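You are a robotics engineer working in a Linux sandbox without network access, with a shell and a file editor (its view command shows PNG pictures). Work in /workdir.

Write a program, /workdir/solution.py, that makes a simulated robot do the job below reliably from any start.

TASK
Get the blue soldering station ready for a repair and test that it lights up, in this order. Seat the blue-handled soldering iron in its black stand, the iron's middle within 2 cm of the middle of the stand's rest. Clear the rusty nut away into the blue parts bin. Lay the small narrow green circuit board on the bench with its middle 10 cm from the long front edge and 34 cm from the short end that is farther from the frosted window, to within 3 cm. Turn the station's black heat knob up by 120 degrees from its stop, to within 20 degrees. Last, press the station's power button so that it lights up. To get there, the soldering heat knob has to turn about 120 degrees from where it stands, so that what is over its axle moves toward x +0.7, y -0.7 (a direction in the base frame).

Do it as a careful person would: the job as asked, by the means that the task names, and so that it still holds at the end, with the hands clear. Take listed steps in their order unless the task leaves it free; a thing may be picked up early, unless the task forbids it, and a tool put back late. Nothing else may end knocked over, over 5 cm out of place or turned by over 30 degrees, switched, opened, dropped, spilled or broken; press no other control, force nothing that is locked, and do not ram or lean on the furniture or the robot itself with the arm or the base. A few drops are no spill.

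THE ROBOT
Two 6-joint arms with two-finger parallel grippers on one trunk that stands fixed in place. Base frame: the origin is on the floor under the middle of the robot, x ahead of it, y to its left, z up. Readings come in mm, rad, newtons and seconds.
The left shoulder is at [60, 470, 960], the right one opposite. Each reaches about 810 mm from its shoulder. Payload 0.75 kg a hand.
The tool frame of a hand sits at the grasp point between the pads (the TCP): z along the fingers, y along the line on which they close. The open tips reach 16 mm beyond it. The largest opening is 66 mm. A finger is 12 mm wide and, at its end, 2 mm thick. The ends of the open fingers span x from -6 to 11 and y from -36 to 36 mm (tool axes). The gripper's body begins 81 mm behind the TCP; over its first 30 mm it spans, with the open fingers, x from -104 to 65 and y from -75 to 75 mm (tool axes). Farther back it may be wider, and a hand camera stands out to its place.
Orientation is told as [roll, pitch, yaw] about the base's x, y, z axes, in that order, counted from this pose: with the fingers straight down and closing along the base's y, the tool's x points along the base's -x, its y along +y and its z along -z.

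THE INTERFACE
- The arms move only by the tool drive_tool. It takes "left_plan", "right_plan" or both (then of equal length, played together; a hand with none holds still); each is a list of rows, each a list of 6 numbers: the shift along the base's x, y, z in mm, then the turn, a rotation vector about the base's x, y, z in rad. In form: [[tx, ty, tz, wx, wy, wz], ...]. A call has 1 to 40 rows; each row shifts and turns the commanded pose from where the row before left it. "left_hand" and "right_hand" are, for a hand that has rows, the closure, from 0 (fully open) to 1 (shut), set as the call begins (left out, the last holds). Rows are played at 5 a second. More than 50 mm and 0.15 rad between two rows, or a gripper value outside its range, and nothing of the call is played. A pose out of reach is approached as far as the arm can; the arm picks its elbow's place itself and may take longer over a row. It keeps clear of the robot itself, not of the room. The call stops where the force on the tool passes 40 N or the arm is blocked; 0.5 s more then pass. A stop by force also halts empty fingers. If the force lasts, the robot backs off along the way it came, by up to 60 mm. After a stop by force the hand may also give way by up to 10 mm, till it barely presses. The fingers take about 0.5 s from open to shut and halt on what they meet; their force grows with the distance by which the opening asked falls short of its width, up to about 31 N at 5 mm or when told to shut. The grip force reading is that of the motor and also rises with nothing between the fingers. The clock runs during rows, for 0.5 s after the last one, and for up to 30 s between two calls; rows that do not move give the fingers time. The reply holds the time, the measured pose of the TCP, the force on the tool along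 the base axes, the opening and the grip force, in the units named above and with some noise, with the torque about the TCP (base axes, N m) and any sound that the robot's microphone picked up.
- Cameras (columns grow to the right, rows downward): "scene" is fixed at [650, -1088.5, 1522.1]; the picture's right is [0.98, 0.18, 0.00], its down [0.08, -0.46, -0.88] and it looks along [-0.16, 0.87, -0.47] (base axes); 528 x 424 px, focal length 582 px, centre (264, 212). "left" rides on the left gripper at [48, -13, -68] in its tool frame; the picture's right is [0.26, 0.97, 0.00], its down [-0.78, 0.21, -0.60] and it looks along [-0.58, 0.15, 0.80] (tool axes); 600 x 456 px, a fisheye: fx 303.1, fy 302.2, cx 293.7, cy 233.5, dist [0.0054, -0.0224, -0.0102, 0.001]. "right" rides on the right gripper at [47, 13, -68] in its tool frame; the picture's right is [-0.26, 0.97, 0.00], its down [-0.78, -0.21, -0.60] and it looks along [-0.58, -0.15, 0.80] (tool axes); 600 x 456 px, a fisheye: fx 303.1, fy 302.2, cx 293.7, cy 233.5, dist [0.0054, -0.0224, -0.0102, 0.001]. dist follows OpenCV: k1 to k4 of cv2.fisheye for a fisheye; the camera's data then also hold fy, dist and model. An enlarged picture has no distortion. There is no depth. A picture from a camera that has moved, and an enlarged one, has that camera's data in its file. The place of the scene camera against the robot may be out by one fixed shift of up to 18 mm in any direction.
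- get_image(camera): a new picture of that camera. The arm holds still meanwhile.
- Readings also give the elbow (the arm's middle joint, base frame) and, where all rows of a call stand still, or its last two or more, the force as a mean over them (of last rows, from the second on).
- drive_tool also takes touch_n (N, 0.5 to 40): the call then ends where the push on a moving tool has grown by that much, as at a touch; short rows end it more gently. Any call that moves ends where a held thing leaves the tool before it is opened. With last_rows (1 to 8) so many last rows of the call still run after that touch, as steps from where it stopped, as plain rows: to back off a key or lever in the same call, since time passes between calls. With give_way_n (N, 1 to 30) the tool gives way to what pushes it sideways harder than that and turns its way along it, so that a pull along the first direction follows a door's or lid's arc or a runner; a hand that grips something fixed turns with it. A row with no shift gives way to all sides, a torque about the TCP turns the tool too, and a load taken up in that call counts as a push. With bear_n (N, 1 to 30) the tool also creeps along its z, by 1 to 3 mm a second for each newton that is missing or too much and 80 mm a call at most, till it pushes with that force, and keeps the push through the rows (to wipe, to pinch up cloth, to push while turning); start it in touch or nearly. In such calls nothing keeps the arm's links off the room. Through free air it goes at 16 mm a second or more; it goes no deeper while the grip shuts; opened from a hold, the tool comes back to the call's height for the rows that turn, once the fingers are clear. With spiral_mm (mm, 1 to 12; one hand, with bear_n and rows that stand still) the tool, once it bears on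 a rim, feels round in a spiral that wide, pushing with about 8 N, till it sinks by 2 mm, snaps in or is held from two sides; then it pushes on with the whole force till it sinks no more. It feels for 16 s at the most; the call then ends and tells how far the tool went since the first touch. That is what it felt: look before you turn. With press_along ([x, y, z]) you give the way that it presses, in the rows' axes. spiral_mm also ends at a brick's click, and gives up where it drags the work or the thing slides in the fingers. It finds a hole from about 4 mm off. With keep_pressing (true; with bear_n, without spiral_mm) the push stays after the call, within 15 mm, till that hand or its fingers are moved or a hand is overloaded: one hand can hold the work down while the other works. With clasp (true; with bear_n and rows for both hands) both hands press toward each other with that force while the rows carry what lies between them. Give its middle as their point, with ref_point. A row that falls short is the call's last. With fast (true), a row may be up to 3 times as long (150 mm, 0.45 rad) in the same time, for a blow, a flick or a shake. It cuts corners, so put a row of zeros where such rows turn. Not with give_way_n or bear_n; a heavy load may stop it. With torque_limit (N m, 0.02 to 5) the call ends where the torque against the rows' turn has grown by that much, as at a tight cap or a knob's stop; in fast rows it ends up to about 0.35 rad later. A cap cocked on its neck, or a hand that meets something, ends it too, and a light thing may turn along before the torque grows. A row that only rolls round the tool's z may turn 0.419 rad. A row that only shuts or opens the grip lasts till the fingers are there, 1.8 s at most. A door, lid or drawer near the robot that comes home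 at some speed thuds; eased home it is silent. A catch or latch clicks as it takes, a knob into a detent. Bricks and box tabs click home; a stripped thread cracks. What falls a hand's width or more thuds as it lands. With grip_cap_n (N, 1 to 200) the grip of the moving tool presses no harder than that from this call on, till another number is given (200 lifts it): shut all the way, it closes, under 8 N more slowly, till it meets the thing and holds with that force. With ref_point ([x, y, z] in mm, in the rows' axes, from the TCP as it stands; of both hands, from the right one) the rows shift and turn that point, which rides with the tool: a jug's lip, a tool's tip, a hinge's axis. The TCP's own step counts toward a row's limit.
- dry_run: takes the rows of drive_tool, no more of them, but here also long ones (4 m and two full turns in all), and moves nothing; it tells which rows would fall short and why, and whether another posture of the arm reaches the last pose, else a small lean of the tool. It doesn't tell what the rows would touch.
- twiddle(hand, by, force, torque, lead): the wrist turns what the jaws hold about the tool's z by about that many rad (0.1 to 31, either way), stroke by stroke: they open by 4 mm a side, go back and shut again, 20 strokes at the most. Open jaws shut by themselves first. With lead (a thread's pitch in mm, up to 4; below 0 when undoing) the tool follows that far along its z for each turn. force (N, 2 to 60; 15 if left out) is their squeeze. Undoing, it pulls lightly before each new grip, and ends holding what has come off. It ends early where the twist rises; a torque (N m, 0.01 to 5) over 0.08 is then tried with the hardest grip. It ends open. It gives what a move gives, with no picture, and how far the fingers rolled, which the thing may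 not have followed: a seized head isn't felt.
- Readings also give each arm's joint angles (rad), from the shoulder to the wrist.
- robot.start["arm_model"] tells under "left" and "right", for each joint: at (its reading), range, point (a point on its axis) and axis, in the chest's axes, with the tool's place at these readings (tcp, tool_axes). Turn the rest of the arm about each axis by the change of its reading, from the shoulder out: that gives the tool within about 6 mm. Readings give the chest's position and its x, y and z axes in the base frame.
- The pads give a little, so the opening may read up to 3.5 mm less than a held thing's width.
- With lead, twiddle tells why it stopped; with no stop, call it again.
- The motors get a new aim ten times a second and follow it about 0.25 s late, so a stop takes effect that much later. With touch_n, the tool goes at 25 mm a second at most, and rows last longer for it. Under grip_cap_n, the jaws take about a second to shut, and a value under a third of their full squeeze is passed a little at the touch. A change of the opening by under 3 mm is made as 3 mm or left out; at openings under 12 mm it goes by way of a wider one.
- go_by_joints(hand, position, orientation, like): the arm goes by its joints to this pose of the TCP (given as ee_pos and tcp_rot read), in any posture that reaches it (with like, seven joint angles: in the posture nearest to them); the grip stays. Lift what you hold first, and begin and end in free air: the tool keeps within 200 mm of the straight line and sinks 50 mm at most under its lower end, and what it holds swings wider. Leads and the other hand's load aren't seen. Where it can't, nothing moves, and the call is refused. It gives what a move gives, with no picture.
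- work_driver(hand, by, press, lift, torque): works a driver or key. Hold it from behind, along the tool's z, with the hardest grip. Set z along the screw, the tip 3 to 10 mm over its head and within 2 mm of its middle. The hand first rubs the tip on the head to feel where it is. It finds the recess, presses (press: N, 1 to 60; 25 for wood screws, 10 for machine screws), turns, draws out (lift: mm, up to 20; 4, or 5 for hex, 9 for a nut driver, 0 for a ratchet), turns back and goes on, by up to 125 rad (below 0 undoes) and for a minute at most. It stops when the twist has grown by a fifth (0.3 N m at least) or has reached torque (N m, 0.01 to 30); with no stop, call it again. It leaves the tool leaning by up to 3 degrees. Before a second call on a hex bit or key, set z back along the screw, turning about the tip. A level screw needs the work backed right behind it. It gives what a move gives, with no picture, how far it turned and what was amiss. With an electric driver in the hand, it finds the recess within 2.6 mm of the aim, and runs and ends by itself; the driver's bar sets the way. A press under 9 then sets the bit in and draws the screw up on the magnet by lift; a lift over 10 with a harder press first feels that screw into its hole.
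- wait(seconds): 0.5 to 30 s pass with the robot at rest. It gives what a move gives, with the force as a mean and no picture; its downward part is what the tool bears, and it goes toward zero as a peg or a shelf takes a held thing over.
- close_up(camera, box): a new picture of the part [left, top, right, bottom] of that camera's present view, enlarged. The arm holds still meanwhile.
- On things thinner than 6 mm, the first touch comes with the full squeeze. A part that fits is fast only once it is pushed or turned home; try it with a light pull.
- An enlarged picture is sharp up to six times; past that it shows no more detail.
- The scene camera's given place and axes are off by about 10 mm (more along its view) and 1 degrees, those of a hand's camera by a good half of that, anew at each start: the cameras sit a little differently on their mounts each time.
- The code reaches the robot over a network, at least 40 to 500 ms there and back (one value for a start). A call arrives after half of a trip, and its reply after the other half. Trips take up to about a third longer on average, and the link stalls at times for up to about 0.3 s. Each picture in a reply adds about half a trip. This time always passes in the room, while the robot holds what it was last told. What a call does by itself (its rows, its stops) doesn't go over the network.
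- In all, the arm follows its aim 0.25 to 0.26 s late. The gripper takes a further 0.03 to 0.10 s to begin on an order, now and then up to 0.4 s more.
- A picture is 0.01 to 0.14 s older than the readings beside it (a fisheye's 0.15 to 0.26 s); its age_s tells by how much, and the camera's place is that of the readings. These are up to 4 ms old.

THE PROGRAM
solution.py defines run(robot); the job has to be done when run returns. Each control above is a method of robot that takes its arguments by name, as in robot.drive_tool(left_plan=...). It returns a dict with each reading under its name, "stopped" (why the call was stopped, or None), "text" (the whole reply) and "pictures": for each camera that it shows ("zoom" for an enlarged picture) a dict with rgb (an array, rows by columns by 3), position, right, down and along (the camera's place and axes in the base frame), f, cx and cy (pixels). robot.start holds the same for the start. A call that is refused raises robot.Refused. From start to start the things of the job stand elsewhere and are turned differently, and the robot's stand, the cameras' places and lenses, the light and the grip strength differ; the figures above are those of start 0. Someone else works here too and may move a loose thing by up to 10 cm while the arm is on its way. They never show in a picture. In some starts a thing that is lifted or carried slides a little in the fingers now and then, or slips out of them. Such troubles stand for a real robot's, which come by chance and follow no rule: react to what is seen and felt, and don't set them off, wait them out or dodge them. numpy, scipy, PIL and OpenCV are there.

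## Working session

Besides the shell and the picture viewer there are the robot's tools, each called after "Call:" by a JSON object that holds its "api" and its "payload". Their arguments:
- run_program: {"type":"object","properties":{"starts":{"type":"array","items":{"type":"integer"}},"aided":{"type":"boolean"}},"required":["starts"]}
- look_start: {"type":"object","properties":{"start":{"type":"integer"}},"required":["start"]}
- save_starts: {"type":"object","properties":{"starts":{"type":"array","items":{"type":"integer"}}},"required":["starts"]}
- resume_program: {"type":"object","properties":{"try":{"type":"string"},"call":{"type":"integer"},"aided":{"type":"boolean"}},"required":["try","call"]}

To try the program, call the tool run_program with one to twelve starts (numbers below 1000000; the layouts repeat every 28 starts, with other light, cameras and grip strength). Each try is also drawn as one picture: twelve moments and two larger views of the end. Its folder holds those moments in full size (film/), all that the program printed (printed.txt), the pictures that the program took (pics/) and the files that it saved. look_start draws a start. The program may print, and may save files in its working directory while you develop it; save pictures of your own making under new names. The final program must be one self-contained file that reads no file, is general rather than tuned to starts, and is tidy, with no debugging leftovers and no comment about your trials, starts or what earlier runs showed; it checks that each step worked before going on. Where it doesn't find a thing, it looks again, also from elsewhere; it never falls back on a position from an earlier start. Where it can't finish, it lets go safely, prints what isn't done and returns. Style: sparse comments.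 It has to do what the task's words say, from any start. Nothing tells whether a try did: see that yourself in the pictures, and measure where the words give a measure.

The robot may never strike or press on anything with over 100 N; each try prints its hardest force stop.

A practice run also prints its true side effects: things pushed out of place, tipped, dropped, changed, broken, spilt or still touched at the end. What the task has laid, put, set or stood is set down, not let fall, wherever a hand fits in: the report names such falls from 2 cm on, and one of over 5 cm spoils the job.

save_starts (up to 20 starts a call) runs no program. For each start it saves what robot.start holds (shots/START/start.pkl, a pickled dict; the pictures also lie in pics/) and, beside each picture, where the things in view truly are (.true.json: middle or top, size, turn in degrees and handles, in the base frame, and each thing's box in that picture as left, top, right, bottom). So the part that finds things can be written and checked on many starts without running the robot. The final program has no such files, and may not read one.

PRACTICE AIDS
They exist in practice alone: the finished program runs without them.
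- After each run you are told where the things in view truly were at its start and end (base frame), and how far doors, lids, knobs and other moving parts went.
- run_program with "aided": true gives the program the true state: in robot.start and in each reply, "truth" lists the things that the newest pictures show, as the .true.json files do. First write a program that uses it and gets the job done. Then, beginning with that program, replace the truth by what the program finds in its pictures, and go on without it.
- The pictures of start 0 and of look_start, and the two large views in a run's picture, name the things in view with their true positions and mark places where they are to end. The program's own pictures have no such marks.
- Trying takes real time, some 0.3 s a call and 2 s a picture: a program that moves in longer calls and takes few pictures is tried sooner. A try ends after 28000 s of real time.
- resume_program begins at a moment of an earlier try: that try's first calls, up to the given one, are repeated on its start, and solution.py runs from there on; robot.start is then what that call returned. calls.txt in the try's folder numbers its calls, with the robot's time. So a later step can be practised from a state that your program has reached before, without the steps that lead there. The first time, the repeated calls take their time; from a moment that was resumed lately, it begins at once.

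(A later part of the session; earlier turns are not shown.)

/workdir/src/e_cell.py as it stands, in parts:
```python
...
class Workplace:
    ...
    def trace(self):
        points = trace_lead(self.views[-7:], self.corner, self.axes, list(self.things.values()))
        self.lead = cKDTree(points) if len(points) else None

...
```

Call:
{"api": "run_program", "payload": {"starts": [0,2,8,10,11,15,16,17,20,21,27,3], "aided": true}}

```text
start 0: the program ran to its end; ended at 383 s after 173 calls; force stops 0; side effects: none; picture: runs/017_start0/film.png
truly, at the start (base frame, mm): soldering iron middle [568.0, -285.0, 911.0], turned -44.0 degrees; iron stand top [514.0, -97.0, 931.0], turned -107.0 degrees; rusty nut middle [449.0, -9.0, 906.0], turned 21.0 degrees; salvage bin middle [628.0, 146.0, 962.0], turned 123.0 degrees; green circuit board middle [405.0, -1.0, 903.0], turned 45.0 degrees; soldering heat knob middle [706.0, -109.0, 926.0], turned to 0.0 degrees (shut 0.0, open 240.0); soldering station power button middle [668.0, -62.0, 926.0], slid to -0.0 (shut 0.0, open 2.0); soldering iron lead middle [527.0, -86.0, 910.0]; soldering iron stand middle [542.0, -105.0, 924.0], turned -107.0 degrees
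truly, at the end (base frame, mm): soldering iron middle [528.0, -100.0, 936.0], turned -16.0 degrees; iron stand top [521.0, -98.0, 931.0], turned -106.0 degrees; rusty nut middle [660.0, 104.0, 910.0], turned 119.0 degrees; salvage bin middle [628.0, 146.0, 963.0], turned 123.0 degrees; green circuit board middle [611.0, -258.0, 903.0], turned 44.0 degrees; soldering heat knob middle [707.0, -110.0, 926.0], turned to 113.8 degrees (shut 0.0, open 240.0); soldering station power button middle [668.0, -63.0, 926.0], slid to -0.0 (shut 0.0, open 2.0); soldering iron stand middle [550.0, -107.0, 924.0], turned -106.0 degrees
truly, parts that move: soldering heat knob turns from 0 (shut) to 240 (open) degrees: 0 at the start, 0 to 113.8 on the way, 113.8 at the end; soldering station power button slides from 0 (shut) to 2 (open) mm: -0 at the start, -0 to 1.1 on the way, -0 at the end; left test bench drawer slides from 0 (shut) to 415 (open) mm: 0 at the start, 0 to 0 on the way, 0 at the end

start 2: the program ran to its end; ended at 313 s after 123 calls; force stops 0; side effects: none; picture: runs/017_start2/film.png
truly, at the start (base frame, mm): soldering iron middle [695.0, -147.0, 911.0], turned -45.0 degrees; iron stand top [418.0, -145.0, 931.0], turned -44.0 degrees; rusty nut middle [491.0, -4.0, 906.0], turned -72.0 degrees; salvage bin middle [598.0, 112.0, 962.0], turned -43.0 degrees; green circuit board middle [363.0, -110.0, 903.0], turned 45.0 degrees; soldering heat knob middle [706.0, -108.0, 926.0], turned to 0.0 degrees (shut 0.0, open 240.0); soldering station power button middle [668.0, -62.0, 926.0], slid to -0.0 (shut 0.0, open 2.0); soldering iron stand middle [439.0, -124.0, 924.0], turned -44.0 degrees
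truly, at the end (base frame, mm): soldering iron middle [557.0, -173.0, 913.0], turned 44.0 degrees; iron stand top [413.0, -151.0, 931.0], turned -46.0 degrees; rusty nut middle [491.0, -4.0, 906.0], turned -72.0 degrees; salvage bin middle [597.0, 115.0, 963.0], turned -44.0 degrees; green circuit board middle [363.0, -110.0, 903.0], turned 45.0 degrees; soldering heat knob middle [706.0, -108.0, 926.0], turned to 0.0 degrees (shut 0.0, open 240.0); soldering station power button middle [668.0, -62.0, 926.0], slid to -0.0 (shut 0.0, open 2.0); soldering iron stand middle [434.0, -130.0, 924.0], turned -46.0 degrees; soldering iron lead middle [557.0, -158.0, 927.0]
truly, parts that move: soldering heat knob turns from 0 (shut) to 240 (open) degrees: 0 at the start, 0 to 0 on the way, 0 at the end; soldering station power button slides from 0 (shut) to 2 (open) mm: -0 at the start, -0 to -0 on the way, -0 at the end; left test bench drawer slides from 0 (shut) to 415 (open) mm: 0 at the start, 0 to 0 on the way, 0 at the end
Stopped: the place for the iron cannot be reached. Not done: iron in its stand, nut in the bin, circuit board in its place, heat knob turned up, station switched on.

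start 8: the program ran to its end; ended at 535 s after 215 calls; force stops 1, the hardest at 51 N; side effects: none; picture: runs/017_start8/film.png
truly, at the start (base frame, mm): soldering iron middle [597.0, -289.0, 911.0], turned -45.0 degrees; iron stand top [469.0, -54.0, 931.0], turned 153.0 degrees; rusty nut middle [470.0, 132.0, 906.0], turned -177.0 degrees; salvage bin middle [616.0, 204.0, 962.0], turned 134.0 degrees; green circuit board middle [402.0, 36.0, 903.0], turned 45.0 degrees; test bench top top [1054.0, -318.0, 900.0], turned -45.0 degrees; soldering heat knob middle [706.0, -38.0, 926.0], turned to 0.0 degrees (shut 0.0, open 240.0); soldering station power button middle [668.0, 9.0, 926.0], slid to -0.0 (shut 0.0, open 2.0)
truly, at the end (base frame, mm): soldering iron middle [453.0, -83.0, 939.0], turned -119.0 degrees; iron stand top [466.0, -60.0, 931.0], turned 151.0 degrees; rusty nut middle [655.0, 166.0, 910.0], turned -78.0 degrees; salvage bin middle [616.0, 204.0, 963.0], turned 134.0 degrees; green circuit board middle [602.0, -192.0, 903.0], turned 45.0 degrees; soldering heat knob middle [718.0, -75.0, 926.0], turned to 115.1 degrees (shut 0.0, open 240.0); soldering station power button middle [666.0, -45.0, 926.0], slid to -0.0 (shut 0.0, open 2.0); soldering iron stand middle [451.0, -87.0, 924.0], turned 151.0 degrees
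truly, parts that move: soldering heat knob turns from 0 (shut) to 240 (open) degrees: 0 at the start, 0 to 115.2 on the way, 115.1 at the end; soldering station power button slides from 0 (shut) to 2 (open) mm: -0 at the start, -0 to -0 on the way, -0 at the end; left test bench drawer slides from 0 (shut) to 415 (open) mm: 0 at the start, 0 to 0 on the way, 0 at the end
Stopped: the iron could not be gripped. Not done: heat knob turned up, station switched on.

start 10: the program ran to its end; ended at 381 s after 172 calls; force stops 0; side effects: none; picture: runs/017_start10/film.png
truly, at the start (base frame, mm): soldering iron middle [622.0, -118.0, 912.0], turned -45.0 degrees; iron stand top [449.0, -104.0, 931.0], turned 122.0 degrees; rusty nut middle [377.0, -2.0, 906.0], turned 33.0 degrees; salvage bin middle [550.0, 146.0, 962.0], turned -51.0 degrees; green circuit board middle [335.0, 7.0, 903.0], turned 45.0 degrees; soldering heat knob middle [635.0, -108.0, 926.0], turned to -0.0 degrees (shut 0.0, open 240.0); soldering station power button middle [597.0, -62.0, 926.0], slid to -0.0 (shut 0.0, open 2.0)
truly, at the end (base frame, mm): soldering iron middle [404.0, -138.0, 936.0], turned -156.0 degrees; iron stand top [410.0, -134.0, 931.0], turned 112.0 degrees; rusty nut middle [562.0, 101.0, 910.0], turned 53.0 degrees; salvage bin middle [550.0, 146.0, 963.0], turned -51.0 degrees; green circuit board middle [536.0, -261.0, 903.0], turned 45.0 degrees; soldering heat knob middle [634.0, -108.0, 926.0], turned to 118.9 degrees (shut 0.0, open 240.0); soldering station power button middle [596.0, -61.0, 926.0], slid to -0.0 (shut 0.0, open 2.0); soldering iron stand middle [382.0, -145.0, 924.0], turned 112.0 degrees
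truly, parts that move: soldering heat knob turns from 0 (shut) to 240 (open) degrees: -0 at the start, -0 to 118.9 on the way, 118.9 at the end; soldering station power button slides from 0 (shut) to 2 (open) mm: -0 at the start, -0 to 1 on the way, -0 at the end; left test bench drawer slides from 0 (shut) to 415 (open) mm: 0 at the start, 0 to 0 on the way, 0 at the end

start 11: the program ran to its end; ended at 96 s after 41 calls; force stops 0; side effects: none; picture: runs/017_start11/film.png
truly, at the start (base frame, mm): soldering iron middle [589.0, -178.0, 911.0], turned -45.0 degrees; iron stand top [507.0, -32.0, 931.0], turned 132.0 degrees; rusty nut middle [392.0, 37.0, 906.0], turned -133.0 degrees; salvage bin middle [592.0, 175.0, 962.0], turned 136.0 degrees; green circuit board middle [346.0, -73.0, 903.0], turned 45.0 degrees; soldering heat knob middle [671.0, -73.0, 926.0], turned to 0.0 degrees (shut 0.0, open 240.0); soldering station power button middle [632.0, -27.0, 926.0], slid to -0.0 (shut 0.0, open 2.0)
truly, at the end (base frame, mm): soldering iron middle [471.0, -191.0, 911.0], turned -134.0 degrees; iron stand top [481.0, -54.0, 931.0], turned 122.0 degrees; rusty nut middle [392.0, 37.0, 906.0], turned -133.0 degrees; salvage bin middle [592.0, 175.0, 962.0], turned 136.0 degrees; green circuit board middle [346.0, -73.0, 903.0], turned 46.0 degrees; soldering heat knob middle [671.0, -73.0, 926.0], turned to 0.0 degrees (shut 0.0, open 240.0); soldering station power button middle [632.0, -27.0, 926.0], slid to -0.0 (shut 0.0, open 2.0); soldering iron stand middle [455.0, -70.0, 924.0], turned 122.0 degrees
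truly, parts that move: soldering heat knob turns from 0 (shut) to 240 (open) degrees: 0 at the start, 0 to 0 on the way, 0 at the end; soldering station power button slides from 0 (shut) to 2 (open) mm: -0 at the start, -0 to -0 on the way, -0 at the end; left test bench drawer slides from 0 (shut) to 415 (open) mm: 0 at the start, 0 to 0 on the way, 0 at the end
Stopped: the place for the iron cannot be reached. Not done: iron in its stand, nut in the bin, circuit board in its place, heat knob turned up, station switched on.

start 15: the program ran to its end; ended at 497 s after 189 calls; force stops 0; side effects: none; picture: runs/017_start15/film.png
truly, at the start (base frame, mm): soldering iron middle [507.0, -387.0, 911.0], turned -45.0 degrees; iron stand top [401.0, -183.0, 931.0], turned -132.0 degrees; rusty nut middle [409.0, -100.0, 906.0], turned 125.0 degrees; salvage bin middle [566.0, 42.0, 962.0], turned 135.0 degrees; green circuit board middle [359.0, -98.0, 903.0], turned 45.0 degrees; soldering heat knob middle [635.0, -179.0, 926.0], turned to 0.0 degrees (shut 0.0, open 240.0); soldering station power button middle [597.0, -133.0, 926.0], slid to -0.0 (shut 0.0, open 2.0); soldering iron stand middle [424.0, -203.0, 924.0], turned -132.0 degrees; soldering iron lead middle [427.0, -207.0, 907.0]
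truly, at the end (base frame, mm): soldering iron middle [414.0, -186.0, 937.0], turned -43.0 degrees; iron stand top [409.0, -181.0, 931.0], turned -135.0 degrees; rusty nut middle [602.0, 11.0, 910.0], turned 134.0 degrees; salvage bin middle [566.0, 42.0, 963.0], turned 135.0 degrees; green circuit board middle [536.0, -330.0, 903.0], turned 43.0 degrees; soldering heat knob middle [635.0, -179.0, 926.0], turned to 118.3 degrees (shut 0.0, open 240.0); soldering station power button middle [597.0, -133.0, 926.0], slid to -0.0 (shut 0.0, open 2.0); soldering iron stand middle [430.0, -203.0, 924.0], turned -135.0 degrees; soldering iron lead middle [394.0, -125.0, 926.0]
truly, parts that move: soldering heat knob turns from 0 (shut) to 240 (open) degrees: 0 at the start, 0 to 118.3 on the way, 118.3 at the end; soldering station power button slides from 0 (shut) to 2 (open) mm: -0 at the start, -0 to 0.9 on the way, -0 at the end

start 16: the program ran to its end; ended at 503 s after 172 calls; force stops 0; side effects: rusty nut is still touched; picture: runs/017_start16/film.png
truly, at the start (base frame, mm): soldering iron middle [530.0, -343.0, 911.0], turned -45.0 degrees; iron stand top [400.0, -141.0, 931.0], turned 139.0 degrees; rusty nut middle [457.0, -61.0, 906.0], turned 38.0 degrees; salvage bin middle [566.0, 113.0, 962.0], turned 135.0 degrees; green circuit board middle [383.0, -57.0, 903.0], turned 45.0 degrees; soldering heat knob middle [635.0, -109.0, 926.0], turned to 0.0 degrees (shut 0.0, open 240.0); soldering station power button middle [597.0, -62.0, 926.0], slid to -0.0 (shut 0.0, open 2.0); soldering iron stand middle [380.0, -164.0, 924.0], turned 139.0 degrees; soldering iron lead middle [445.0, -162.0, 904.0]
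truly, at the end (base frame, mm): soldering iron middle [398.0, -151.0, 937.0], turned -130.0 degrees; iron stand top [403.0, -146.0, 931.0], turned 137.0 degrees; rusty nut middle [535.0, -108.0, 906.0], turned 44.0 degrees; salvage bin middle [566.0, 113.0, 962.0], turned 135.0 degrees; green circuit board middle [383.0, -57.0, 903.0], turned 45.0 degrees; soldering heat knob middle [635.0, -109.0, 926.0], turned to 0.0 degrees (shut 0.0, open 240.0); soldering station power button middle [597.0, -62.0, 926.0], slid to -0.0 (shut 0.0, open 2.0); soldering iron lead middle [483.0, -76.0, 919.0]; soldering station middle [675.0, -32.0, 947.0], turned -45.0 degrees; soldering iron stand middle [382.0, -168.0, 924.0], turned 137.0 degrees; soldering station cord middle [752.0, 119.0, 916.0]; soldering station plug middle [732.0, 208.0, 940.0], turned 45.0 degrees; television main board middle [817.0, -442.0, 930.0], turned -45.0 degrees; bench lamp plug middle [958.0, 10.0, 940.0], turned 45.0 degrees
truly, parts that move: soldering heat knob turns from 0 (shut) to 240 (open) degrees: 0 at the start, 0 to 0 on the way, 0 at the end; soldering station power button slides from 0 (shut) to 2 (open) mm: -0 at the start, -0 to -0 on the way, -0 at the end

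start 17: the program ran to its end; ended at 349 s after 141 calls; force stops 0; side effects: none; picture: runs/017_start17/film.png
truly, at the start (base frame, mm): soldering iron middle [482.0, -383.0, 911.0], turned -44.0 degrees; iron stand top [490.0, -150.0, 931.0], turned 102.0 degrees; rusty nut middle [407.0, -13.0, 906.0], turned -51.0 degrees; salvage bin middle [566.0, 42.0, 962.0], turned 135.0 degrees; green circuit board middle [338.0, -132.0, 903.0], turned 45.0 degrees; soldering heat knob middle [635.0, -179.0, 926.0], turned to 0.0 degrees (shut 0.0, open 240.0); soldering station power button middle [597.0, -133.0, 926.0], slid to -0.0 (shut 0.0, open 2.0); soldering iron lead middle [407.0, -139.0, 904.0]; soldering iron stand middle [460.0, -156.0, 924.0], turned 102.0 degrees
truly, at the end (base frame, mm): soldering iron middle [465.0, -176.0, 937.0], turned 172.0 degrees; iron stand top [472.0, -178.0, 931.0], turned 85.0 degrees; rusty nut middle [618.0, 23.0, 910.0], turned -99.0 degrees; salvage bin middle [566.0, 42.0, 963.0], turned 135.0 degrees; green circuit board middle [337.0, -170.0, 903.0], turned 62.0 degrees; soldering heat knob middle [635.0, -179.0, 926.0], turned to 0.0 degrees (shut 0.0, open 240.0); soldering station power button middle [597.0, -133.0, 926.0], slid to -0.0 (shut 0.0, open 2.0); soldering iron stand middle [442.0, -175.0, 924.0], turned 85.0 degrees; soldering iron lead middle [516.0, -192.0, 911.0]
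truly, parts that move: soldering heat knob turns from 0 (shut) to 240 (open) degrees: 0 at the start, 0 to 0 on the way, 0 at the end; soldering station power button slides from 0 (shut) to 2 (open) mm: -0 at the start, -0 to -0 on the way, -0 at the end
Stopped: the circuit board is not in sight. Not done: circuit board in its place, heat knob turned up, station switched on.

start 20: the program ran to its end; ended at 389 s after 151 calls; force stops 0; side effects: none; picture: runs/017_start20/film.png
truly, at the start (base frame, mm): soldering iron middle [509.0, -286.0, 911.0], turned -45.0 degrees; iron stand top [452.0, -35.0, 931.0], turned 135.0 degrees; rusty nut middle [429.0, 44.0, 906.0], turned -124.0 degrees; salvage bin middle [566.0, 113.0, 962.0], turned 135.0 degrees; green circuit board middle [285.0, -60.0, 903.0], turned 45.0 degrees; soldering heat knob middle [635.0, -109.0, 926.0], turned to 0.0 degrees (shut 0.0, open 240.0); soldering station power button middle [597.0, -62.0, 926.0], slid to -0.0 (shut 0.0, open 2.0); soldering iron lead middle [473.0, -146.0, 908.0]; soldering iron stand middle [431.0, -57.0, 924.0], turned 135.0 degrees
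truly, at the end (base frame, mm): soldering iron middle [483.0, -56.0, 936.0], turned 27.0 degrees; iron stand top [472.0, -61.0, 931.0], turned 118.0 degrees; rusty nut middle [602.0, 87.0, 914.0], turned 42.0 degrees; salvage bin middle [566.0, 113.0, 963.0], turned 135.0 degrees; green circuit board middle [537.0, -256.0, 903.0], turned 45.0 degrees; soldering heat knob middle [637.0, -109.0, 926.0], turned to 113.7 degrees (shut 0.0, open 240.0); soldering station power button middle [598.0, -63.0, 926.0], slid to -0.0 (shut 0.0, open 2.0); soldering iron lead middle [446.0, -92.0, 935.0]; soldering iron stand middle [446.0, -75.0, 924.0], turned 118.0 degrees
truly, parts that move: soldering heat knob turns from 0 (shut) to 240 (open) degrees: 0 at the start, 0 to 113.7 on the way, 113.7 at the end; soldering station power button slides from 0 (shut) to 2 (open) mm: -0 at the start, -0 to 1.5 on the way, -0 at the end; left test bench drawer slides from 0 (shut) to 415 (open) mm: 0 at the start, 0 to 0 on the way, 0 at the end

start 21: the program ran to its end; ended at 360 s after 144 calls; force stops 1, the hardest at 40 N; side effects: none; picture: runs/017_start21/film.png
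truly, at the start (base frame, mm): soldering iron middle [693.0, -233.0, 911.0], turned -45.0 degrees; iron stand top [480.0, -96.0, 931.0], turned 112.0 degrees; rusty nut middle [379.0, -4.0, 906.0], turned 140.0 degrees; salvage bin middle [566.0, 113.0, 962.0], turned 135.0 degrees; green circuit board middle [326.0, -97.0, 903.0], turned 45.0 degrees; soldering heat knob middle [635.0, -109.0, 926.0], turned to 0.0 degrees (shut 0.0, open 240.0); soldering station power button middle [597.0, -62.0, 926.0], slid to -0.0 (shut 0.0, open 2.0); soldering iron stand middle [453.0, -108.0, 924.0], turned 112.0 degrees; soldering iron lead middle [506.0, -94.0, 911.0]
truly, at the end (base frame, mm): soldering iron middle [448.0, -127.0, 936.0], turned -177.0 degrees; iron stand top [456.0, -127.0, 931.0], turned 95.0 degrees; rusty nut middle [600.0, 81.0, 910.0], turned 102.0 degrees; salvage bin middle [566.0, 113.0, 963.0], turned 135.0 degrees; green circuit board middle [541.0, -257.0, 903.0], turned 44.0 degrees; soldering heat knob middle [635.0, -109.0, 926.0], turned to 0.0 degrees (shut 0.0, open 240.0); soldering station power button middle [597.0, -62.0, 926.0], slid to -0.0 (shut 0.0, open 2.0); soldering iron stand middle [426.0, -130.0, 924.0], turned 95.0 degrees; soldering iron lead middle [562.0, -112.0, 916.0]
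truly, parts that move: soldering heat knob turns from 0 (shut) to 240 (open) degrees: 0 at the start, 0 to 0 on the way, 0 at the end; soldering station power button slides from 0 (shut) to 2 (open) mm: -0 at the start, -0 to -0 on the way, -0 at the end; left test bench drawer slides from 0 (shut) to 415 (open) mm: 0 at the start, 0 to 0 on the way, 0 at the end
Stopped: the heat knob does not get to its mark. Not done: heat knob turned up, station switched on.

start 27: the program ran to its end; ended at 205 s after 86 calls; force stops 0; side effects: none; picture: runs/017_start27/film.png
truly, at the start (base frame, mm): soldering iron middle [571.0, -389.0, 911.0], turned -45.0 degrees; iron stand top [388.0, -169.0, 931.0], turned 153.0 degrees; rusty nut middle [460.0, -55.0, 906.0], turned -32.0 degrees; salvage bin middle [566.0, 42.0, 962.0], turned 135.0 degrees; green circuit board middle [310.0, -121.0, 903.0], turned 45.0 degrees; soldering heat knob middle [635.0, -179.0, 926.0], turned to 0.0 degrees (shut 0.0, open 240.0); soldering station power button middle [597.0, -133.0, 926.0], slid to -0.0 (shut 0.0, open 2.0); soldering iron stand middle [374.0, -196.0, 924.0], turned 153.0 degrees; soldering iron lead middle [492.0, -231.0, 908.0]
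truly, at the end (base frame, mm): soldering iron middle [382.0, -171.0, 936.0], turned -115.0 degrees; iron stand top [386.0, -164.0, 931.0], turned 155.0 degrees; rusty nut middle [599.0, 33.0, 914.0], turned -47.0 degrees; salvage bin middle [566.0, 42.0, 963.0], turned 135.0 degrees; green circuit board middle [310.0, -121.0, 903.0], turned 45.0 degrees; soldering heat knob middle [635.0, -179.0, 926.0], turned to 0.0 degrees (shut 0.0, open 240.0); soldering station power button middle [597.0, -133.0, 926.0], slid to -0.0 (shut 0.0, open 2.0); soldering iron stand middle [373.0, -191.0, 924.0], turned 155.0 degrees; soldering iron lead middle [449.0, -126.0, 943.0]
truly, parts that move: soldering heat knob turns from 0 (shut) to 240 (open) degrees: 0 at the start, 0 to 0 on the way, 0 at the end; soldering station power button slides from 0 (shut) to 2 (open) mm: -0 at the start, -0 to -0 on the way, -0 at the end
Stopped: the nut cannot be reached. Not done: nut in the bin, circuit board in its place, heat knob turned up, station switched on.

start 3: the program ran to its end; ended at 463 s after 186 calls; force stops 0; side effects: none; picture: runs/017_start3/film.png
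truly, at the start (base frame, mm): soldering iron middle [500.0, -376.0, 911.0], turned -45.0 degrees; iron stand top [354.0, -223.0, 931.0], turned 27.0 degrees; rusty nut middle [322.0, -33.0, 906.0], turned -150.0 degrees; salvage bin middle [535.0, 105.0, 962.0], turned -41.0 degrees; green circuit board middle [252.0, -132.0, 903.0], turned 45.0 degrees; soldering heat knob middle [600.0, -144.0, 926.0], turned to 0.0 degrees (shut 0.0, open 240.0); soldering station power button middle [562.0, -98.0, 926.0], slid to -0.0 (shut 0.0, open 2.0); soldering iron stand middle [340.0, -196.0, 924.0], turned 27.0 degrees; soldering iron lead middle [412.0, -102.0, 904.0]
truly, at the end (base frame, mm): soldering iron middle [363.0, -220.0, 947.0], turned -58.0 degrees; iron stand top [362.0, -221.0, 931.0], turned 29.0 degrees; rusty nut middle [567.0, 74.0, 910.0], turned -13.0 degrees; salvage bin middle [535.0, 105.0, 963.0], turned -41.0 degrees; green circuit board middle [503.0, -291.0, 903.0], turned 45.0 degrees; soldering heat knob middle [599.0, -144.0, 926.0], turned to 118.4 degrees (shut 0.0, open 240.0); soldering station power button middle [561.0, -97.0, 926.0], slid to -0.0 (shut 0.0, open 2.0); soldering iron stand middle [348.0, -195.0, 924.0], turned 29.0 degrees
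truly, parts that move: soldering heat knob turns from 0 (shut) to 240 (open) degrees: 0 at the start, 0 to 118.4 on the way, 118.4 at the end; soldering station power button slides from 0 (shut) to 2 (open) mm: -0 at the start, -0 to 1.3 on the way, -0 at the end; left test bench drawer slides from 0 (shut) to 415 (open) mm: 0 at the start, 0 to 0 on the way, 0 at the end
```

```bash
cd /workdir
cat > dev/tr.sh <<'E'
#!/bin/bash
# tr.sh RUN FROM [TO] [grep -v pattern]
awk -v a=$2 -v b=${3:-9999} '($1+0>=a && $1+0<=b) || /Trouble|Error/' /workdir/runs/$1/trace.txt | grep -vE "${4:-^$}" | sed 's/stopped in row/row/; s/(\(right\|left\) hand).*measured one//; s/\.0\b//g; s/  */ /g; s/\[ /[/g; s/ldering //; s/iron stand/stand/; s/rusty //; s/ircuit //; s/, /,/g; s/\([0-9]\)\.\([] ]\)/\1\2/g; s/\(\.[0-9]\)[0-9]\{3,\}/\1/g; s/ calls 1 / /; s/ jump//; s/ right / R /; s/ left / L /' | cut -c1-150
E
dev/tr.sh 017_start11 10 99 'locate|gap [0-9]+ ->'; tail -12 runs/017_start16/trace.txt | cut -c1-200
```

```text
10 move R 5 at [376 -70 1078] err [-0.1 0.5 -0.2] F [-15 -19 -10] gap 65.9 
11 TRUTH iron [589,-178,911] -45 [893,929] stand [507,-32,931] 132 nut [392,37,906] -133 [900,912] board [346,-73,903] 45 [900,907]
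11 find bin True [76.5 397.8 62 ] yaw 91 q 0.95 seen 1.00 moved None
11 find stand True [160.5 191.1 31 ] yaw -91 q 1.00 seen 1.00 moved None
11 find iron True [321.3 144.1 11 ] yaw 2 q 0.71 seen 1.00 moved None
11 find nut True [31 157.7 6 ] yaw -27 q 0.56 seen 1.00 moved None
11 find cboard True [75.1 47.5 3.5] yaw 90 q 0.90 seen 1.00 moved None
11 ##### make_room
11 ##### slide stand
11 stand_way cost 5.2 gap 26 z [0.1 3.1 -9.5] x [10 -0.2 0 ]
13 move R 20 at [479 -56 974] err [-0.2 0.1 -0.1] F [4 6 8] gap 26 
14 TRUTH iron [589,-178,911] -45 [893,929] stand [507,-32,931] 132 nut [392,37,906] -133 [900,912] board [346,-73,903] 45 [900,907]
14 find stand True [161.5 191.1 31 ] yaw -90 q 0.90 seen 0.98 moved [1 -0 0]
15 move R 4 at [485 -51 949] err [-0.3 -0.3 0.5] F [0 0 5] gap 26 
16 move R 4 at [489 -48 932] err [-0.5 -1 0.7] F [-17 -18 -2] gap 26 
19 move R 6 calls 2 at [459 -66 934] err [0.6 -0.7 1.6] F [0 -3 7] gap 7.3 
20 gap 25.3 -> 24.9 0.1
21 move R 6 at [444 -72 971] err [-0.2 0.5 -0.1] F [-0 -1 -9] gap 25.3 
21 ##### hunt stand
22 move R 18 at [507 -171 1075] err [-0.2 0.1 0.1] F [-2 -1 -9] gap 25.3 
23 TRUTH iron [589,-178,911] -45 [893,929] stand [481,-54,931] 122 nut [392,37,906] -133 [900,912] board [346,-73,903] 45 [900,907]
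23 find stand True [155.8 157.1 31 ] yaw -103 q 0.97 seen 1.00 moved [-3.6 2.3 -1.5]
23 ##### seat_iron
23 iron_way cost 6.7 gap 50 z [-2.1 2.5 -9.4] x [9.8 0.8 -2 ]
25 move R 22 at [582 -186 965] err [1.7 -0.5 -0.1] F [-31 -14 -8] gap 50.3 
26 TRUTH iron [589,-178,911] -45 [893,929] stand [481,-54,931] 122 nut [392,37,906] -133 [900,912] board [346,-73,903] 45 [900,907]
26 find iron True [314.8 142.9 11 ] yaw -1 q 0.64 seen 1.00 moved [-6.5 -1.2 0 ]
29 move R 4 calls 3 at [576 -173 942] err [0.1 0.1 2.2] F [-16 -8 -2] gap 50.3 
30 move R 5 at [577 -167 924] err [0.3 -0.6 1.5] F [6 1 7] gap 50.3 
31 seat_way cost 1.5 gap 36 z [-0.1 3.2 -9.5] x [-2.3 -9.2 -3.1]
32 move R 32 at [491 -49 993] err [0 -0.9 -2.1] F [8 8 -4] gap 17.5 
33 TRUTH iron [475,-58,979] -148 [954,1004] stand [481,-54,931] 122 nut [392,37,906] -133 [900,912] board [346,-73,903] 46 [900,907]
33 load iron was [13.9 0.1 10.6] now [19.7 0.1 13.4] turn [0 -11.5 0 ] q 0.83 
33 ##### hunt stand
34 move R 11 at [491 -174 1074] err [-0.1 -1 -2 ] F [11 9 -0] gap 17.5 
35 TRUTH iron [476,-188,1060] -138 [1040,1080] stand [481,-54,931] 122 nut [392,37,906] -133 [900,912] board [346,-73,903] 46 [900,907]
35 load iron was [19.7 0.1 13.4] now [19.7 0.1 13.4] turn [0 0 0] q 0.83 KEPT
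35 find stand True [156.7 156.9 31 ] yaw -102 q 0.96 seen 1.00 moved [1 -0.2 0 ]
36 move L 7 at [350 423 1147] err [0 0 2.1] F [-10 3 -9] gap 65.9 
37 move R 8 at [482 -173 989] err [-0.1 -0.7 -1.6] F [20 15 4] gap 16.9 
38 move R 12 at [483 -173 930] err [0.7 -1 -0.7] F [3 3 6] gap 16.9 
39 gap 34.9 -> 34.9 0
40 move R 6 at [475 -178 973] err [-0.2 0.3 -0.4] F [-1 -1 -10] gap 34.9 
41 move R 20 at [351 -423 1145] err [1.1 0.4 0.5] F [14 4 8] gap 34.9 
  File "solution.py", line 693, in glide
    shift, angle = span(fk(self.side, start), fk(self.side, end))
                                              ~~^^^^^^^^^^^^^^^^
  File "solution.py", line 77, in fk
    return chain(side, q)[2:]
           ~~~~~^^^^^^^^^
  File "solution.py", line 69, in chain
    elbow = SHOULDER[side] + rz(q[0]) @ ry(q[1] + KINK) @ [0, 0, UPPER]
                                ~^^^
TypeError: 'NoneType' object is not subscriptable

calls 173 real 716 cpu 37
```

```bash
cd /workdir; grep -B22 "TypeError" runs/017_start16/trace.txt | grep -E "line|File" | cut -c1-120; dev/tr.sh 017_start16 11 999 'locate|gap [0-9.]+ ->|move|TRUTH'
```

```text
  File "solution.py", line 1583, in g
  File "solution.py", line 1106, in slide
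  File "solution.py", line 1090, in withdraw
  File "solution.py", line 1011, in straight
    path += arm.line(start, pose, step) or arm.glide(path[-1] if path else arm.q, ik(arm.side, *pose), step)
  File "solution.py", line 693, in glide
  File "solution.py", line 77, in fk
  File "solution.py", line 69, in chain
11 ##### make_room
11 ##### slide nut
11 nut_way cost 3.8 gap 46 z [1.5 1.2 -9.8] x [9.8 -1.3 1.4]
20 ##### hunt nut
22 ##### seat_iron
22 iron_way cost 0.7 gap 50 z [0 0 -10] x [10 0.1 0 ]
28 seat_way cost 0.4 gap 36 z [-0.1 1 -9.9] x [1.1 -9.9 -1 ]
30 load iron was [7.2 0 5.9] now [7.2 0 5.9] turn [0 0 0] q 0.00 KEPT
30 ##### hunt stand
32 load iron was [7.2 0 5.9] now [7.2 0 5.9] turn [0 0 0] q 0.00 KEPT
32 seat_way cost 0.4 gap 36 z [-0 1 -9.9] x [0.4 -9.9 -1 ]
34 load iron was [7.2 0 5.9] now [7.2 0 5.9] turn [0 0 0] q 0.00 KEPT
45 iron_offset [7.4 3.2 1 ] ('q 0.79','dir',array([9.7,0.8,-2.1]))
45 ##### bin_nut
53 nut_way cost 170.1 gap 39 z [6.2 -1.9 -7.6] x [6.5 -4.2 6.4]
54 ##### slide nut
54 nut_way cost 9.3 gap 46 z [-0.5 1.3 -9.9] x [-3.2 9.4 1.4]
62 ##### hunt nut
65 nut_way cost 8.3 gap 46 z [-0.4 1.3 -9.9] x [-2.9 9.5 1.4]
73 ##### hunt nut
76 nut_way cost 9.2 gap 46 z [-0.5 1.3 -9.9] x [-3.5 9.3 1.4]
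85 ##### hunt nut
88 nut_way cost 11.1 gap 46 z [-0.5 1.3 -9.9] x [-3.6 9.2 1.4]
96 ##### hunt nut
99 nut_way cost 11.3 gap 46 z [0.9 1 -9.9] x [-6.7 -7.3 -1.4]
109 ##### hunt nut
113 ##### slide nut
113 nut_way cost 0.6 gap 46 z [0.6 1.3 -9.9] x [4.2 9 1.4]
122 ##### hunt nut
124 nut_way cost 0.6 gap 46 z [0.7 1.2 -9.9] x [4.7 8.7 1.4]
131 ##### hunt nut
133 nut_way cost 0.6 gap 46 z [0.5 1.3 -9.9] x [3.8 9.1 1.4]
140 ##### hunt nut
142 nut_way cost 0.6 gap 46 z [-0.9 1 -9.9] x [-6.7 7.3 1.4]
149 ##### hunt nut
152 nut_way cost 0.6 gap 46 z [0.5 1.3 -9.9] x [-3.7 -9.2 -1.4]
160 ##### hunt nut
162 nut_way cost 0.6 gap 46 z [-1 1 -9.9] x [-6.8 7.2 1.4]
TypeError: 'NoneType' object is not subscriptable
```

```bash
cd /workdir; dev/tr.sh 017_start16 11 24 ; dev/tr.sh 017_start16 42 76 'locate'; dev/tr.sh 017_start16 110 124 'locate'; python3 dev/replay.py 017_start16 14 22 53 57 65 116
```

```text
11 TRUTH iron [530,-343,911] -45 [893,929] stand [400,-141,931] 139 nut [457,-61,906] 38 [900,912] board [383,-57,903] 45 [900,907]
11 find bin True [100.3 383.9 62 ] yaw 90 q 0.95 seen 1.00 moved None
11 find stand True [160 86.8 31 ] yaw -84 q 1.05 seen 1.00 moved None
11 find iron True [394 35.6 11 ] yaw 1 q 0.78 seen 1.00 moved None
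11 find nut True [144.3 182.3 6 ] yaw -6 q 0.69 seen 1.00 moved None
11 find cboard True [89.1 132.8 3.5] yaw 90 q 0.88 seen 1.00 moved None
11 ##### make_room
11 ##### slide nut
11 nut_way cost 3.8 gap 46 z [1.5 1.2 -9.8] x [9.8 -1.3 1.4]
12 gap 46 -> 46.1 0.2
13 move R 20 at [440 -55 959] err [0.8 0.2 -2.2] F [-11 -14 -4] gap 46.1 
14 TRUTH iron [530,-343,911] -45 [893,929] stand [400,-141,931] 139 nut [457,-61,906] 38 [900,912] board [383,-57,903] 45 [900,907]
14 locate R True [-1.2 -0.7 0.4] [-0.3 0 0.1]
14 find nut True [144.3 182.3 6 ] yaw -6 q 0.75 seen 1.00 moved [0 0 0]
15 move R 4 at [445 -57 934] err [0.3 -0.4 -0.8] F [-3 -2 4] gap 46.1 
16 move R 4 at [449 -57 919] err [0.7 -0.4 1.7] F [9 12 13] gap 46.3 
17 gap 0 -> 24 24.3
18 move R 14 at [510 -107 920] err [-1.3 1.9 1.8] F [-20 -18 -2] gap 23.3 
19 gap 41.3 -> 41.3 0.3
20 move R 6 at [502 -106 967] err [0.4 0.8 4 ] F [-4 -4 -9] gap 41.3 
20 ##### hunt nut
21 move R 20 at [508 -184 1078] err [0.6 -0.1 2.3] F [3 3 -4] gap 41.3 
22 TRUTH iron [530,-343,911] -45 [893,929] stand [400,-141,931] 139 nut [517,-109,906] 39 [900,912] board [383,-57,903] 45 [900,907]
22 locate R True [0.8 0.8 0.2] [0.3 -0 -0 ]
22 find nut True [221.4 191.5 6 ] yaw -61 q 0.78 seen 1.00 moved [-0.4 0.6 -2 ]
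22 ##### seat_iron
22 iron_way cost 0.7 gap 50 z [0 0 -10] x [10 0.1 0 ]
23 gap 50 -> 50.2 0
24 move R 22 at [520 -336 963] err [0.1 -0.5 0.9] F [20 7 3] gap 50.2 
TypeError: 'NoneType' object is not subscriptable
42 move R 10 at [362 -100 1078] err [0.1 -0.8 -1.9] F [-15 -19 -13] gap 66 
43 TRUTH iron [393,-151,937] -129 [905,969] stand [398,-145,931] 139 nut [514,-108,906] 37 [900,912] board [383,-57,903] 45 [900,907]
44 move R 15 at [438 -175 1080] err [0.7 -0.1 -0.3] F [-1 0 1] gap 66 
45 TRUTH iron [393,-151,937] -129 [905,969] stand [398,-145,931] 139 nut [514,-108,906] 37 [900,912] board [383,-57,903] 45 [900,907]
45 find stand True [162.4 83.3 31 ] yaw -87 q 0.70 seen 0.78 moved [1.4 -4 0 ]
45 find iron True [166 76.2 32 ] yaw -82 q 0.79 seen 1.00 moved [4.5 1.1 -5 ]
45 iron_offset [7.4 3.2 1 ] ('q 0.79','dir',array([9.7,0.8,-2.1]))
45 ##### bin_nut
46 move R 19 at [350 -424 1145] err [-0.4 -0.5 -0.2] F [12 4 10] gap 66 
49 TRUTH iron [393,-151,937] -129 [905,969] stand [398,-145,931] 139 nut [514,-108,906] 37 [900,912] board [383,-57,903] 45 [900,907]
50 move L 9 at [373 90 1102] err [1.3 -2.5 0 ] F [-6 9 -5] gap 66 
51 TRUTH iron [393,-151,937] -129 [905,969] stand [398,-145,931] 139 nut [514,-108,906] 37 [900,912] board [383,-57,903] 45 [900,907]
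52 move L 7 at [310 -7 1076] err [0.8 -0.3 0.4] F [-11 21 -10] gap 66 
53 TRUTH iron [393,-151,937] -129 [905,969] stand [398,-145,931] 139 nut [514,-108,906] 37 [900,912] board [383,-57,903] 45 [900,907]
53 find bin True [102.2 382.9 62 ] yaw 90 q 0.93 seen 1.00 moved [2 -1 0]
53 find cboard True [89.1 132.3 3.5] yaw 90 q 0.84 seen 1.00 moved [0 -0.5 0 ]
53 find nut True [218 189.5 6 ] yaw -131 q 0.38 seen 1.00 moved [-3.5 -2 0 ]
53 nut_way cost 170.1 gap 39 z [6.2 -1.9 -7.6] x [6.5 -4.2 6.4]
54 move L 26 at [351 423 1145] err [0.7 0.1 -0 ] F [13 -3 7] gap 66 
54 ##### slide nut
54 nut_way cost 9.3 gap 46 z [-0.5 1.3 -9.9] x [-3.2 9.4 1.4]
55 gap 46 -> 45.8 0
56 move R 30 at [504 -118 957] err [-1.2 -0.1 -1 ] F [-18 -16 -4] gap 45.8 
57 TRUTH iron [393,-151,937] -129 [905,969] stand [398,-145,931] 139 nut [514,-108,906] 37 [900,912] board [383,-57,903] 45 [900,907]
57 find nut True [217.6 189.9 6 ] yaw -128 q 0.77 seen 1.00 moved [-0.4 0.3 0 ]
58 move R 4 at [506 -115 930] err [-0.9 -1 -1.4] F [-14 -9 -0] gap 45.8 
59 move R 4 at [508 -113 916] err [-0.4 -0.9 2.1] F [-20 -15 2] gap 45.4 
60 gap 0 -> 25.2 23.9
61 gap 46 -> 45.6 0.1
62 move R 6 at [504 -117 961] err [1.5 -0.5 0.6] F [-1 -1 -8] gap 46.3 
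62 ##### hunt nut
64 move R 42 calls 2 at [505 -182 1080] err [0.7 -1.1 4.3] F [24 17 12] gap 46.3 
65 TRUTH iron [393,-151,937] -129 [906,968] stand [398,-145,931] 139 nut [513,-107,906] 36 [900,912] board [383,-57,903] 45 [900,907]
65 find nut True [217 189.1 6 ] yaw 107 q 0.82 seen 1.00 moved [-0.6 -0.8 0 ]
65 nut_way cost 8.3 gap 46 z [-0.4 1.3 -9.9] x [-2.9 9.5 1.4]
67 move R 43 calls 2 at [502 -117 955] err [-1.1 0.5 -3.9] F [-5 -7 2] gap 46.3 
68 TRUTH iron [393,-151,937] -129 [906,968] stand [398,-145,931] 139 nut [513,-107,906] 36 [900,912] board [383,-57,903] 45 [900,907]
68 find nut True [216.3 189.4 6 ] yaw 110 q 0.77 seen 1.00 moved [-0.6 0.3 0 ]
69 move R 3 at [505 -114 931] err [-0.5 -0.4 -1.1] F [1 1 4] gap 46.3 
70 move R 4 at [506 -111 916] err [-0.4 0.5 2.1] F [-4 -2 6] gap 46.3 
71 gap 0 -> 25.4 23.8
72 gap 46 -> 45.8 0
73 move R 6 at [504 -116 961] err [0.7 0.2 0.6] F [-2 -0 -9] gap 46.3 
73 ##### hunt nut
75 move R 42 calls 2 at [503 -182 1081] err [0.4 -0.8 5.1] F [21 15 11] gap 46.3 
76 TRUTH iron [393,-151,937] -129 [906,968] stand [398,-145,931] 139 nut [513,-107,906] 35 [900,912] board [383,-57,903] 45 [900,907]
76 find nut True [217 189.1 6 ] yaw 110 q 0.82 seen 1.00 moved [0.6 -0.3 0 ]
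76 nut_way cost 9.2 gap 46 z [-0.5 1.3 -9.9] x [-3.5 9.3 1.4]
TypeError: 'NoneType' object is not subscriptable
110 move R 15 at [511 -205 1078] err [-1 -1.1 1.3] F [23 15 11] gap 40.8 
111 TRUTH iron [399,-152,938] -131 [908,968] stand [403,-146,931] 137 nut [522,-129,906] 44 [900,912] board [383,-57,903] 45 [900,907]
111 find nut True [239.7 180.1 6 ] yaw -115 q 0.79 seen 1.00 moved [-1.3 1.2 -0.4]
112 move R 18 at [350 -424 1147] err [0.2 -1.2 2.4] F [12 3 8] gap 40.8 
113 move L 4 at [346 424 1149] err [-4.2 1.3 4.1] F [-7 1 -9] gap 66 
113 ##### slide nut
113 nut_way cost 0.6 gap 46 z [0.6 1.3 -9.9] x [4.2 9 1.4]
114 gap 46 -> 45.8 0.1
116 move R 40 calls 2 at [507 -133 958] err [-1.1 0.2 -0 ] F [-16 -13 -4] gap 45.8 
117 TRUTH iron [399,-152,938] -131 [908,968] stand [403,-146,931] 137 nut [522,-129,906] 44 [900,912] board [383,-57,903] 45 [900,907]
117 find nut True [239.2 180.3 6 ] yaw -61 q 0.80 seen 1.00 moved [-0.5 0.2 0 ]
118 move R 4 at [510 -131 933] err [-1.2 0.1 1 ] F [2 1 6] gap 45.8 
119 move R 4 at [512 -131 916] err [-1.3 -0.4 1.9] F [-4 -3 5] gap 46.1 
120 gap 0 -> 25.2 23.3
121 gap 46 -> 45.8 0
122 move R 6 at [504 -130 962] err [-1.6 1.1 1.6] F [-0 -1 -8] gap 46.3 
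122 ##### hunt nut
123 move R 35 at [511 -203 1080] err [-1.2 -0.8 3.6] F [9 6 0] gap 46.3 
124 TRUTH iron [399,-152,937] -130 [908,967] stand [403,-146,931] 137 nut [522,-129,906] 47 [900,912] board [383,-57,903] 45 [900,907]
124 find nut True [239.2 180.3 6 ] yaw -118 q 0.82 seen 1.00 moved [0 0 0]
124 nut_way cost 0.6 gap 46 z [0.7 1.2 -9.9] x [4.7 8.7 1.4]
TypeError: 'NoneType' object is not subscriptable
```

View /workdir/dev/a.png

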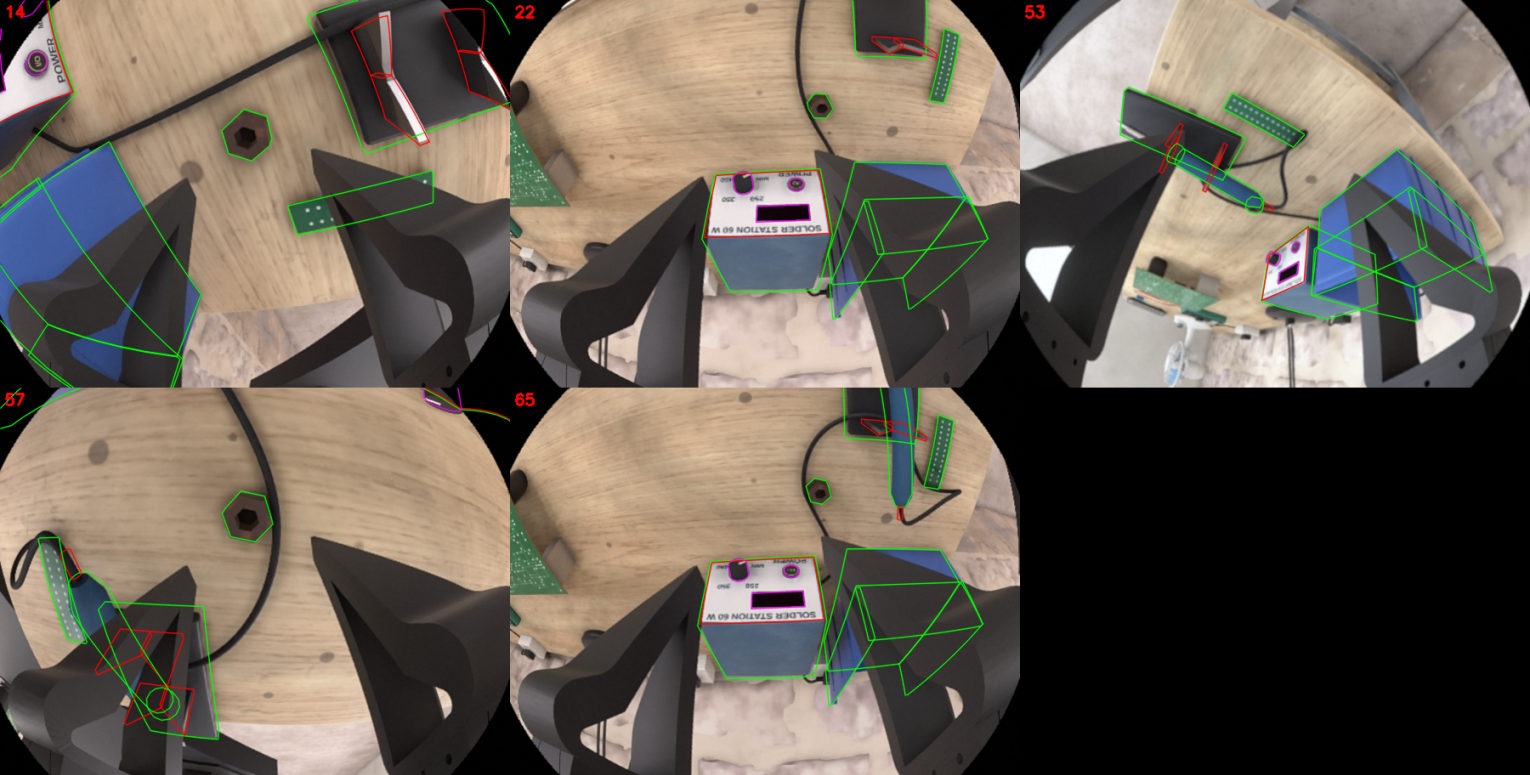

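```bash
cd /workdir; for r in runs/017_* runs/014_*; do awk -v r=${r: -7} '/_way cost/{w=$2} /gap 0 ->/{printf "%s:%s/%s ", substr(w,1,3), $5, $6} END{print r}' $r/trace.txt; done; dev/tr.sh 017_start17 11 999 'locate|gap [0-9.]+ ->|move [rl]|TRUTH|KEPT' | tail -32
```

```text
boa:18.9/28.1 iro:17.3/30.6 nut:23.8/31.4 boa:18.9/30.8 str:21.9/31.1 str:22.4/30.4 str:22.4/31.1 str:22.7/30.9 pre:0.0/21.7 _start0
dra:17.3/32.8 iro:17.6/32.9 nut:22.9/33.0 boa:18.7/32.5 str:21.8/32.8 str:22.0/32.9 str:22.3/33.0 pre:0.0/17.8 start10
sta:7.7/32.9 iro:17.6/32.9 start11
boa:19.0/20.1 iro:17.0/20.3 iro:17.1/20.0 nut:20.2/19.9 boa:19.4/20.7 str:22.7/20.1 str:22.7/20.0 pre:0.0/13.7 start15
nut:24.0/24.3 iro:16.8/24.2 nut:25.2/23.9 nut:25.4/23.8 nut:25.4/24.0 nut:25.2/24.1 nut:23.0/23.4 nut:25.2/23.3 nut:25.2/23.9 nut:25.2/23.8 nut:25.0/24.1 nut:25.4/24.1 nut:23.0/23.9 start16
sta:3.5/33.0 iro:16.8/33.1 nut:22.6/32.8 nut:22.6/33.6 nut:19.9/32.4 start17
dra:17.0/32.8 iro:17.8/33.0 iro:16.8/32.8 iro:16.8/33.2 iro:16.4/32.9 iro:19.3/33.0 _start2
sta:3.7/27.2 iro:16.8/27.3 nut:23.0/26.9 boa:18.9/27.1 str:22.4/27.0 str:21.8/26.8 pre:0.0/20.3 start20
sta:7.0/22.3 iro:17.9/22.2 nut:23.0/22.1 boa:19.1/21.9 start21
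nut:20.2/20.2 iro:16.9/20.0 nut:22.3/19.8 start27
boa:19.0/32.8 iro:16.7/33.5 iro:20.1/33.0 nut:23.0/32.9 boa:18.8/33.1 str:22.0/32.7 str:22.2/33.2 pre:0.0/23.6 _start3
iro:22.8/0.3 nut:22.8/33.3 boa:19.0/33.6 str:22.4/33.1 str:22.0/33.2 str:21.7/33.3 str:21.7/32.9 str:22.0/32.8 str:22.0/32.9 iro:19.0/32.8 iro:0.0/19.6 _start8
iro:16.7/30.7 nut:19.7/31.5 boa:18.9/30.9 str:22.7/30.7 str:22.4/31.1 str:22.4/31.2 pre:0.0/22.5 _start0
iro:17.2/33.6 iro:21.8/32.7 start11
iro:16.9/32.7 _start4
iro:16.7/31.2 _start7
72 find nut False [34.7 214.2 6 ] yaw 87 q 0.69 seen 1.00 moved [0 0 0]
72 ##### hunt nut
75 find nut True [114.1 229.1 6 ] yaw 40 q 0.71 seen 1.00 moved [79.4 14.9 0 ]
75 nut_way cost 39.2 gap 39 z [5.6 3.2 -7.6] x [5.4 5.5 6.4]
76 ##### slide nut
76 nut_way cost 5.6 gap 46 z [-0.7 4 -9.1] x [1.5 -9 -4.1]
79 find nut True [113.4 229.2 6 ] yaw -18 q 0.63 seen 1.00 moved [-0.7 0.1 0 ]
86 ##### hunt nut
88 find nut True [62.6 209.6 6 ] yaw -69 q 0.72 seen 1.00 moved [-0.6 1.3 0 ]
89 nut_way cost 7.6 gap 46 z [4.3 3.1 -8.5] x [6.9 4.9 5.3]
92 find nut True [62.4 210.1 6 ] yaw -75 q 0.75 seen 1.00 moved [-0.2 0.5 0 ]
97 bin_way cost 43 gap 32 z [6.7 1.3 -7.3] x [-7.4 1.2 -6.6]
100 ##### hunt bin
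102 find bin True [101.4 385.8 62 ] yaw 90 q 0.92 seen 0.65 moved [-0.5 0.5 0 ]
102 bin_way cost 42.9 gap 32 z [6.7 1.2 -7.3] x [-7.4 1.2 -6.6]
111 shows_nut False
113 shows_nut True
117 ##### keep_iron
122 find stand True [189 164.3 31 ] yaw 220 q 0.79 seen 0.83 moved [0.7 -0.1 0 ]
122 find iron True [182 160.5 36.4] yaw 218 q 0.76 seen 1.00 moved [-1.1 -0.6 -3 ]
122 iron_offset [7.8 -1.6 5.4] ('q 0.76','dir',array([9.9,-0.4,-1 ]))
122 ##### lay_board
122 board_way cost 4.2 gap 44 z [0 2.4 -9.7] x [-0.1 -9.7 -2.4]
125 find cboard False [60.8 101 3.5] yaw 90 q 0.88 seen 1.00 moved [0 0 0]
125 ##### hunt cboard
127 find cboard False [60.8 101 3.5] yaw 90 q 0.88 seen 1.00 moved [0 0 0]
129 find cboard False [60.8 101 3.5] yaw 90 q 0.88 seen 1.00 moved [0 0 0]
131 find cboard False [60.8 101 3.5] yaw 90 q 0.88 seen 1.00 moved [0 0 0]
133 find cboard False [60.8 101 3.5] yaw 90 q 0.88 seen 1.00 moved [0 0 0]
135 find cboard False [60.8 101 3.5] yaw 90 q 0.88 seen 1.00 moved [0 0 0]
137 find cboard False [60.8 101 3.5] yaw 90 q 0.88 seen 1.00 moved [0 0 0]
139 find cboard False [60.8 101 3.5] yaw 90 q 0.88 seen 1.00 moved [0 0 0]
```

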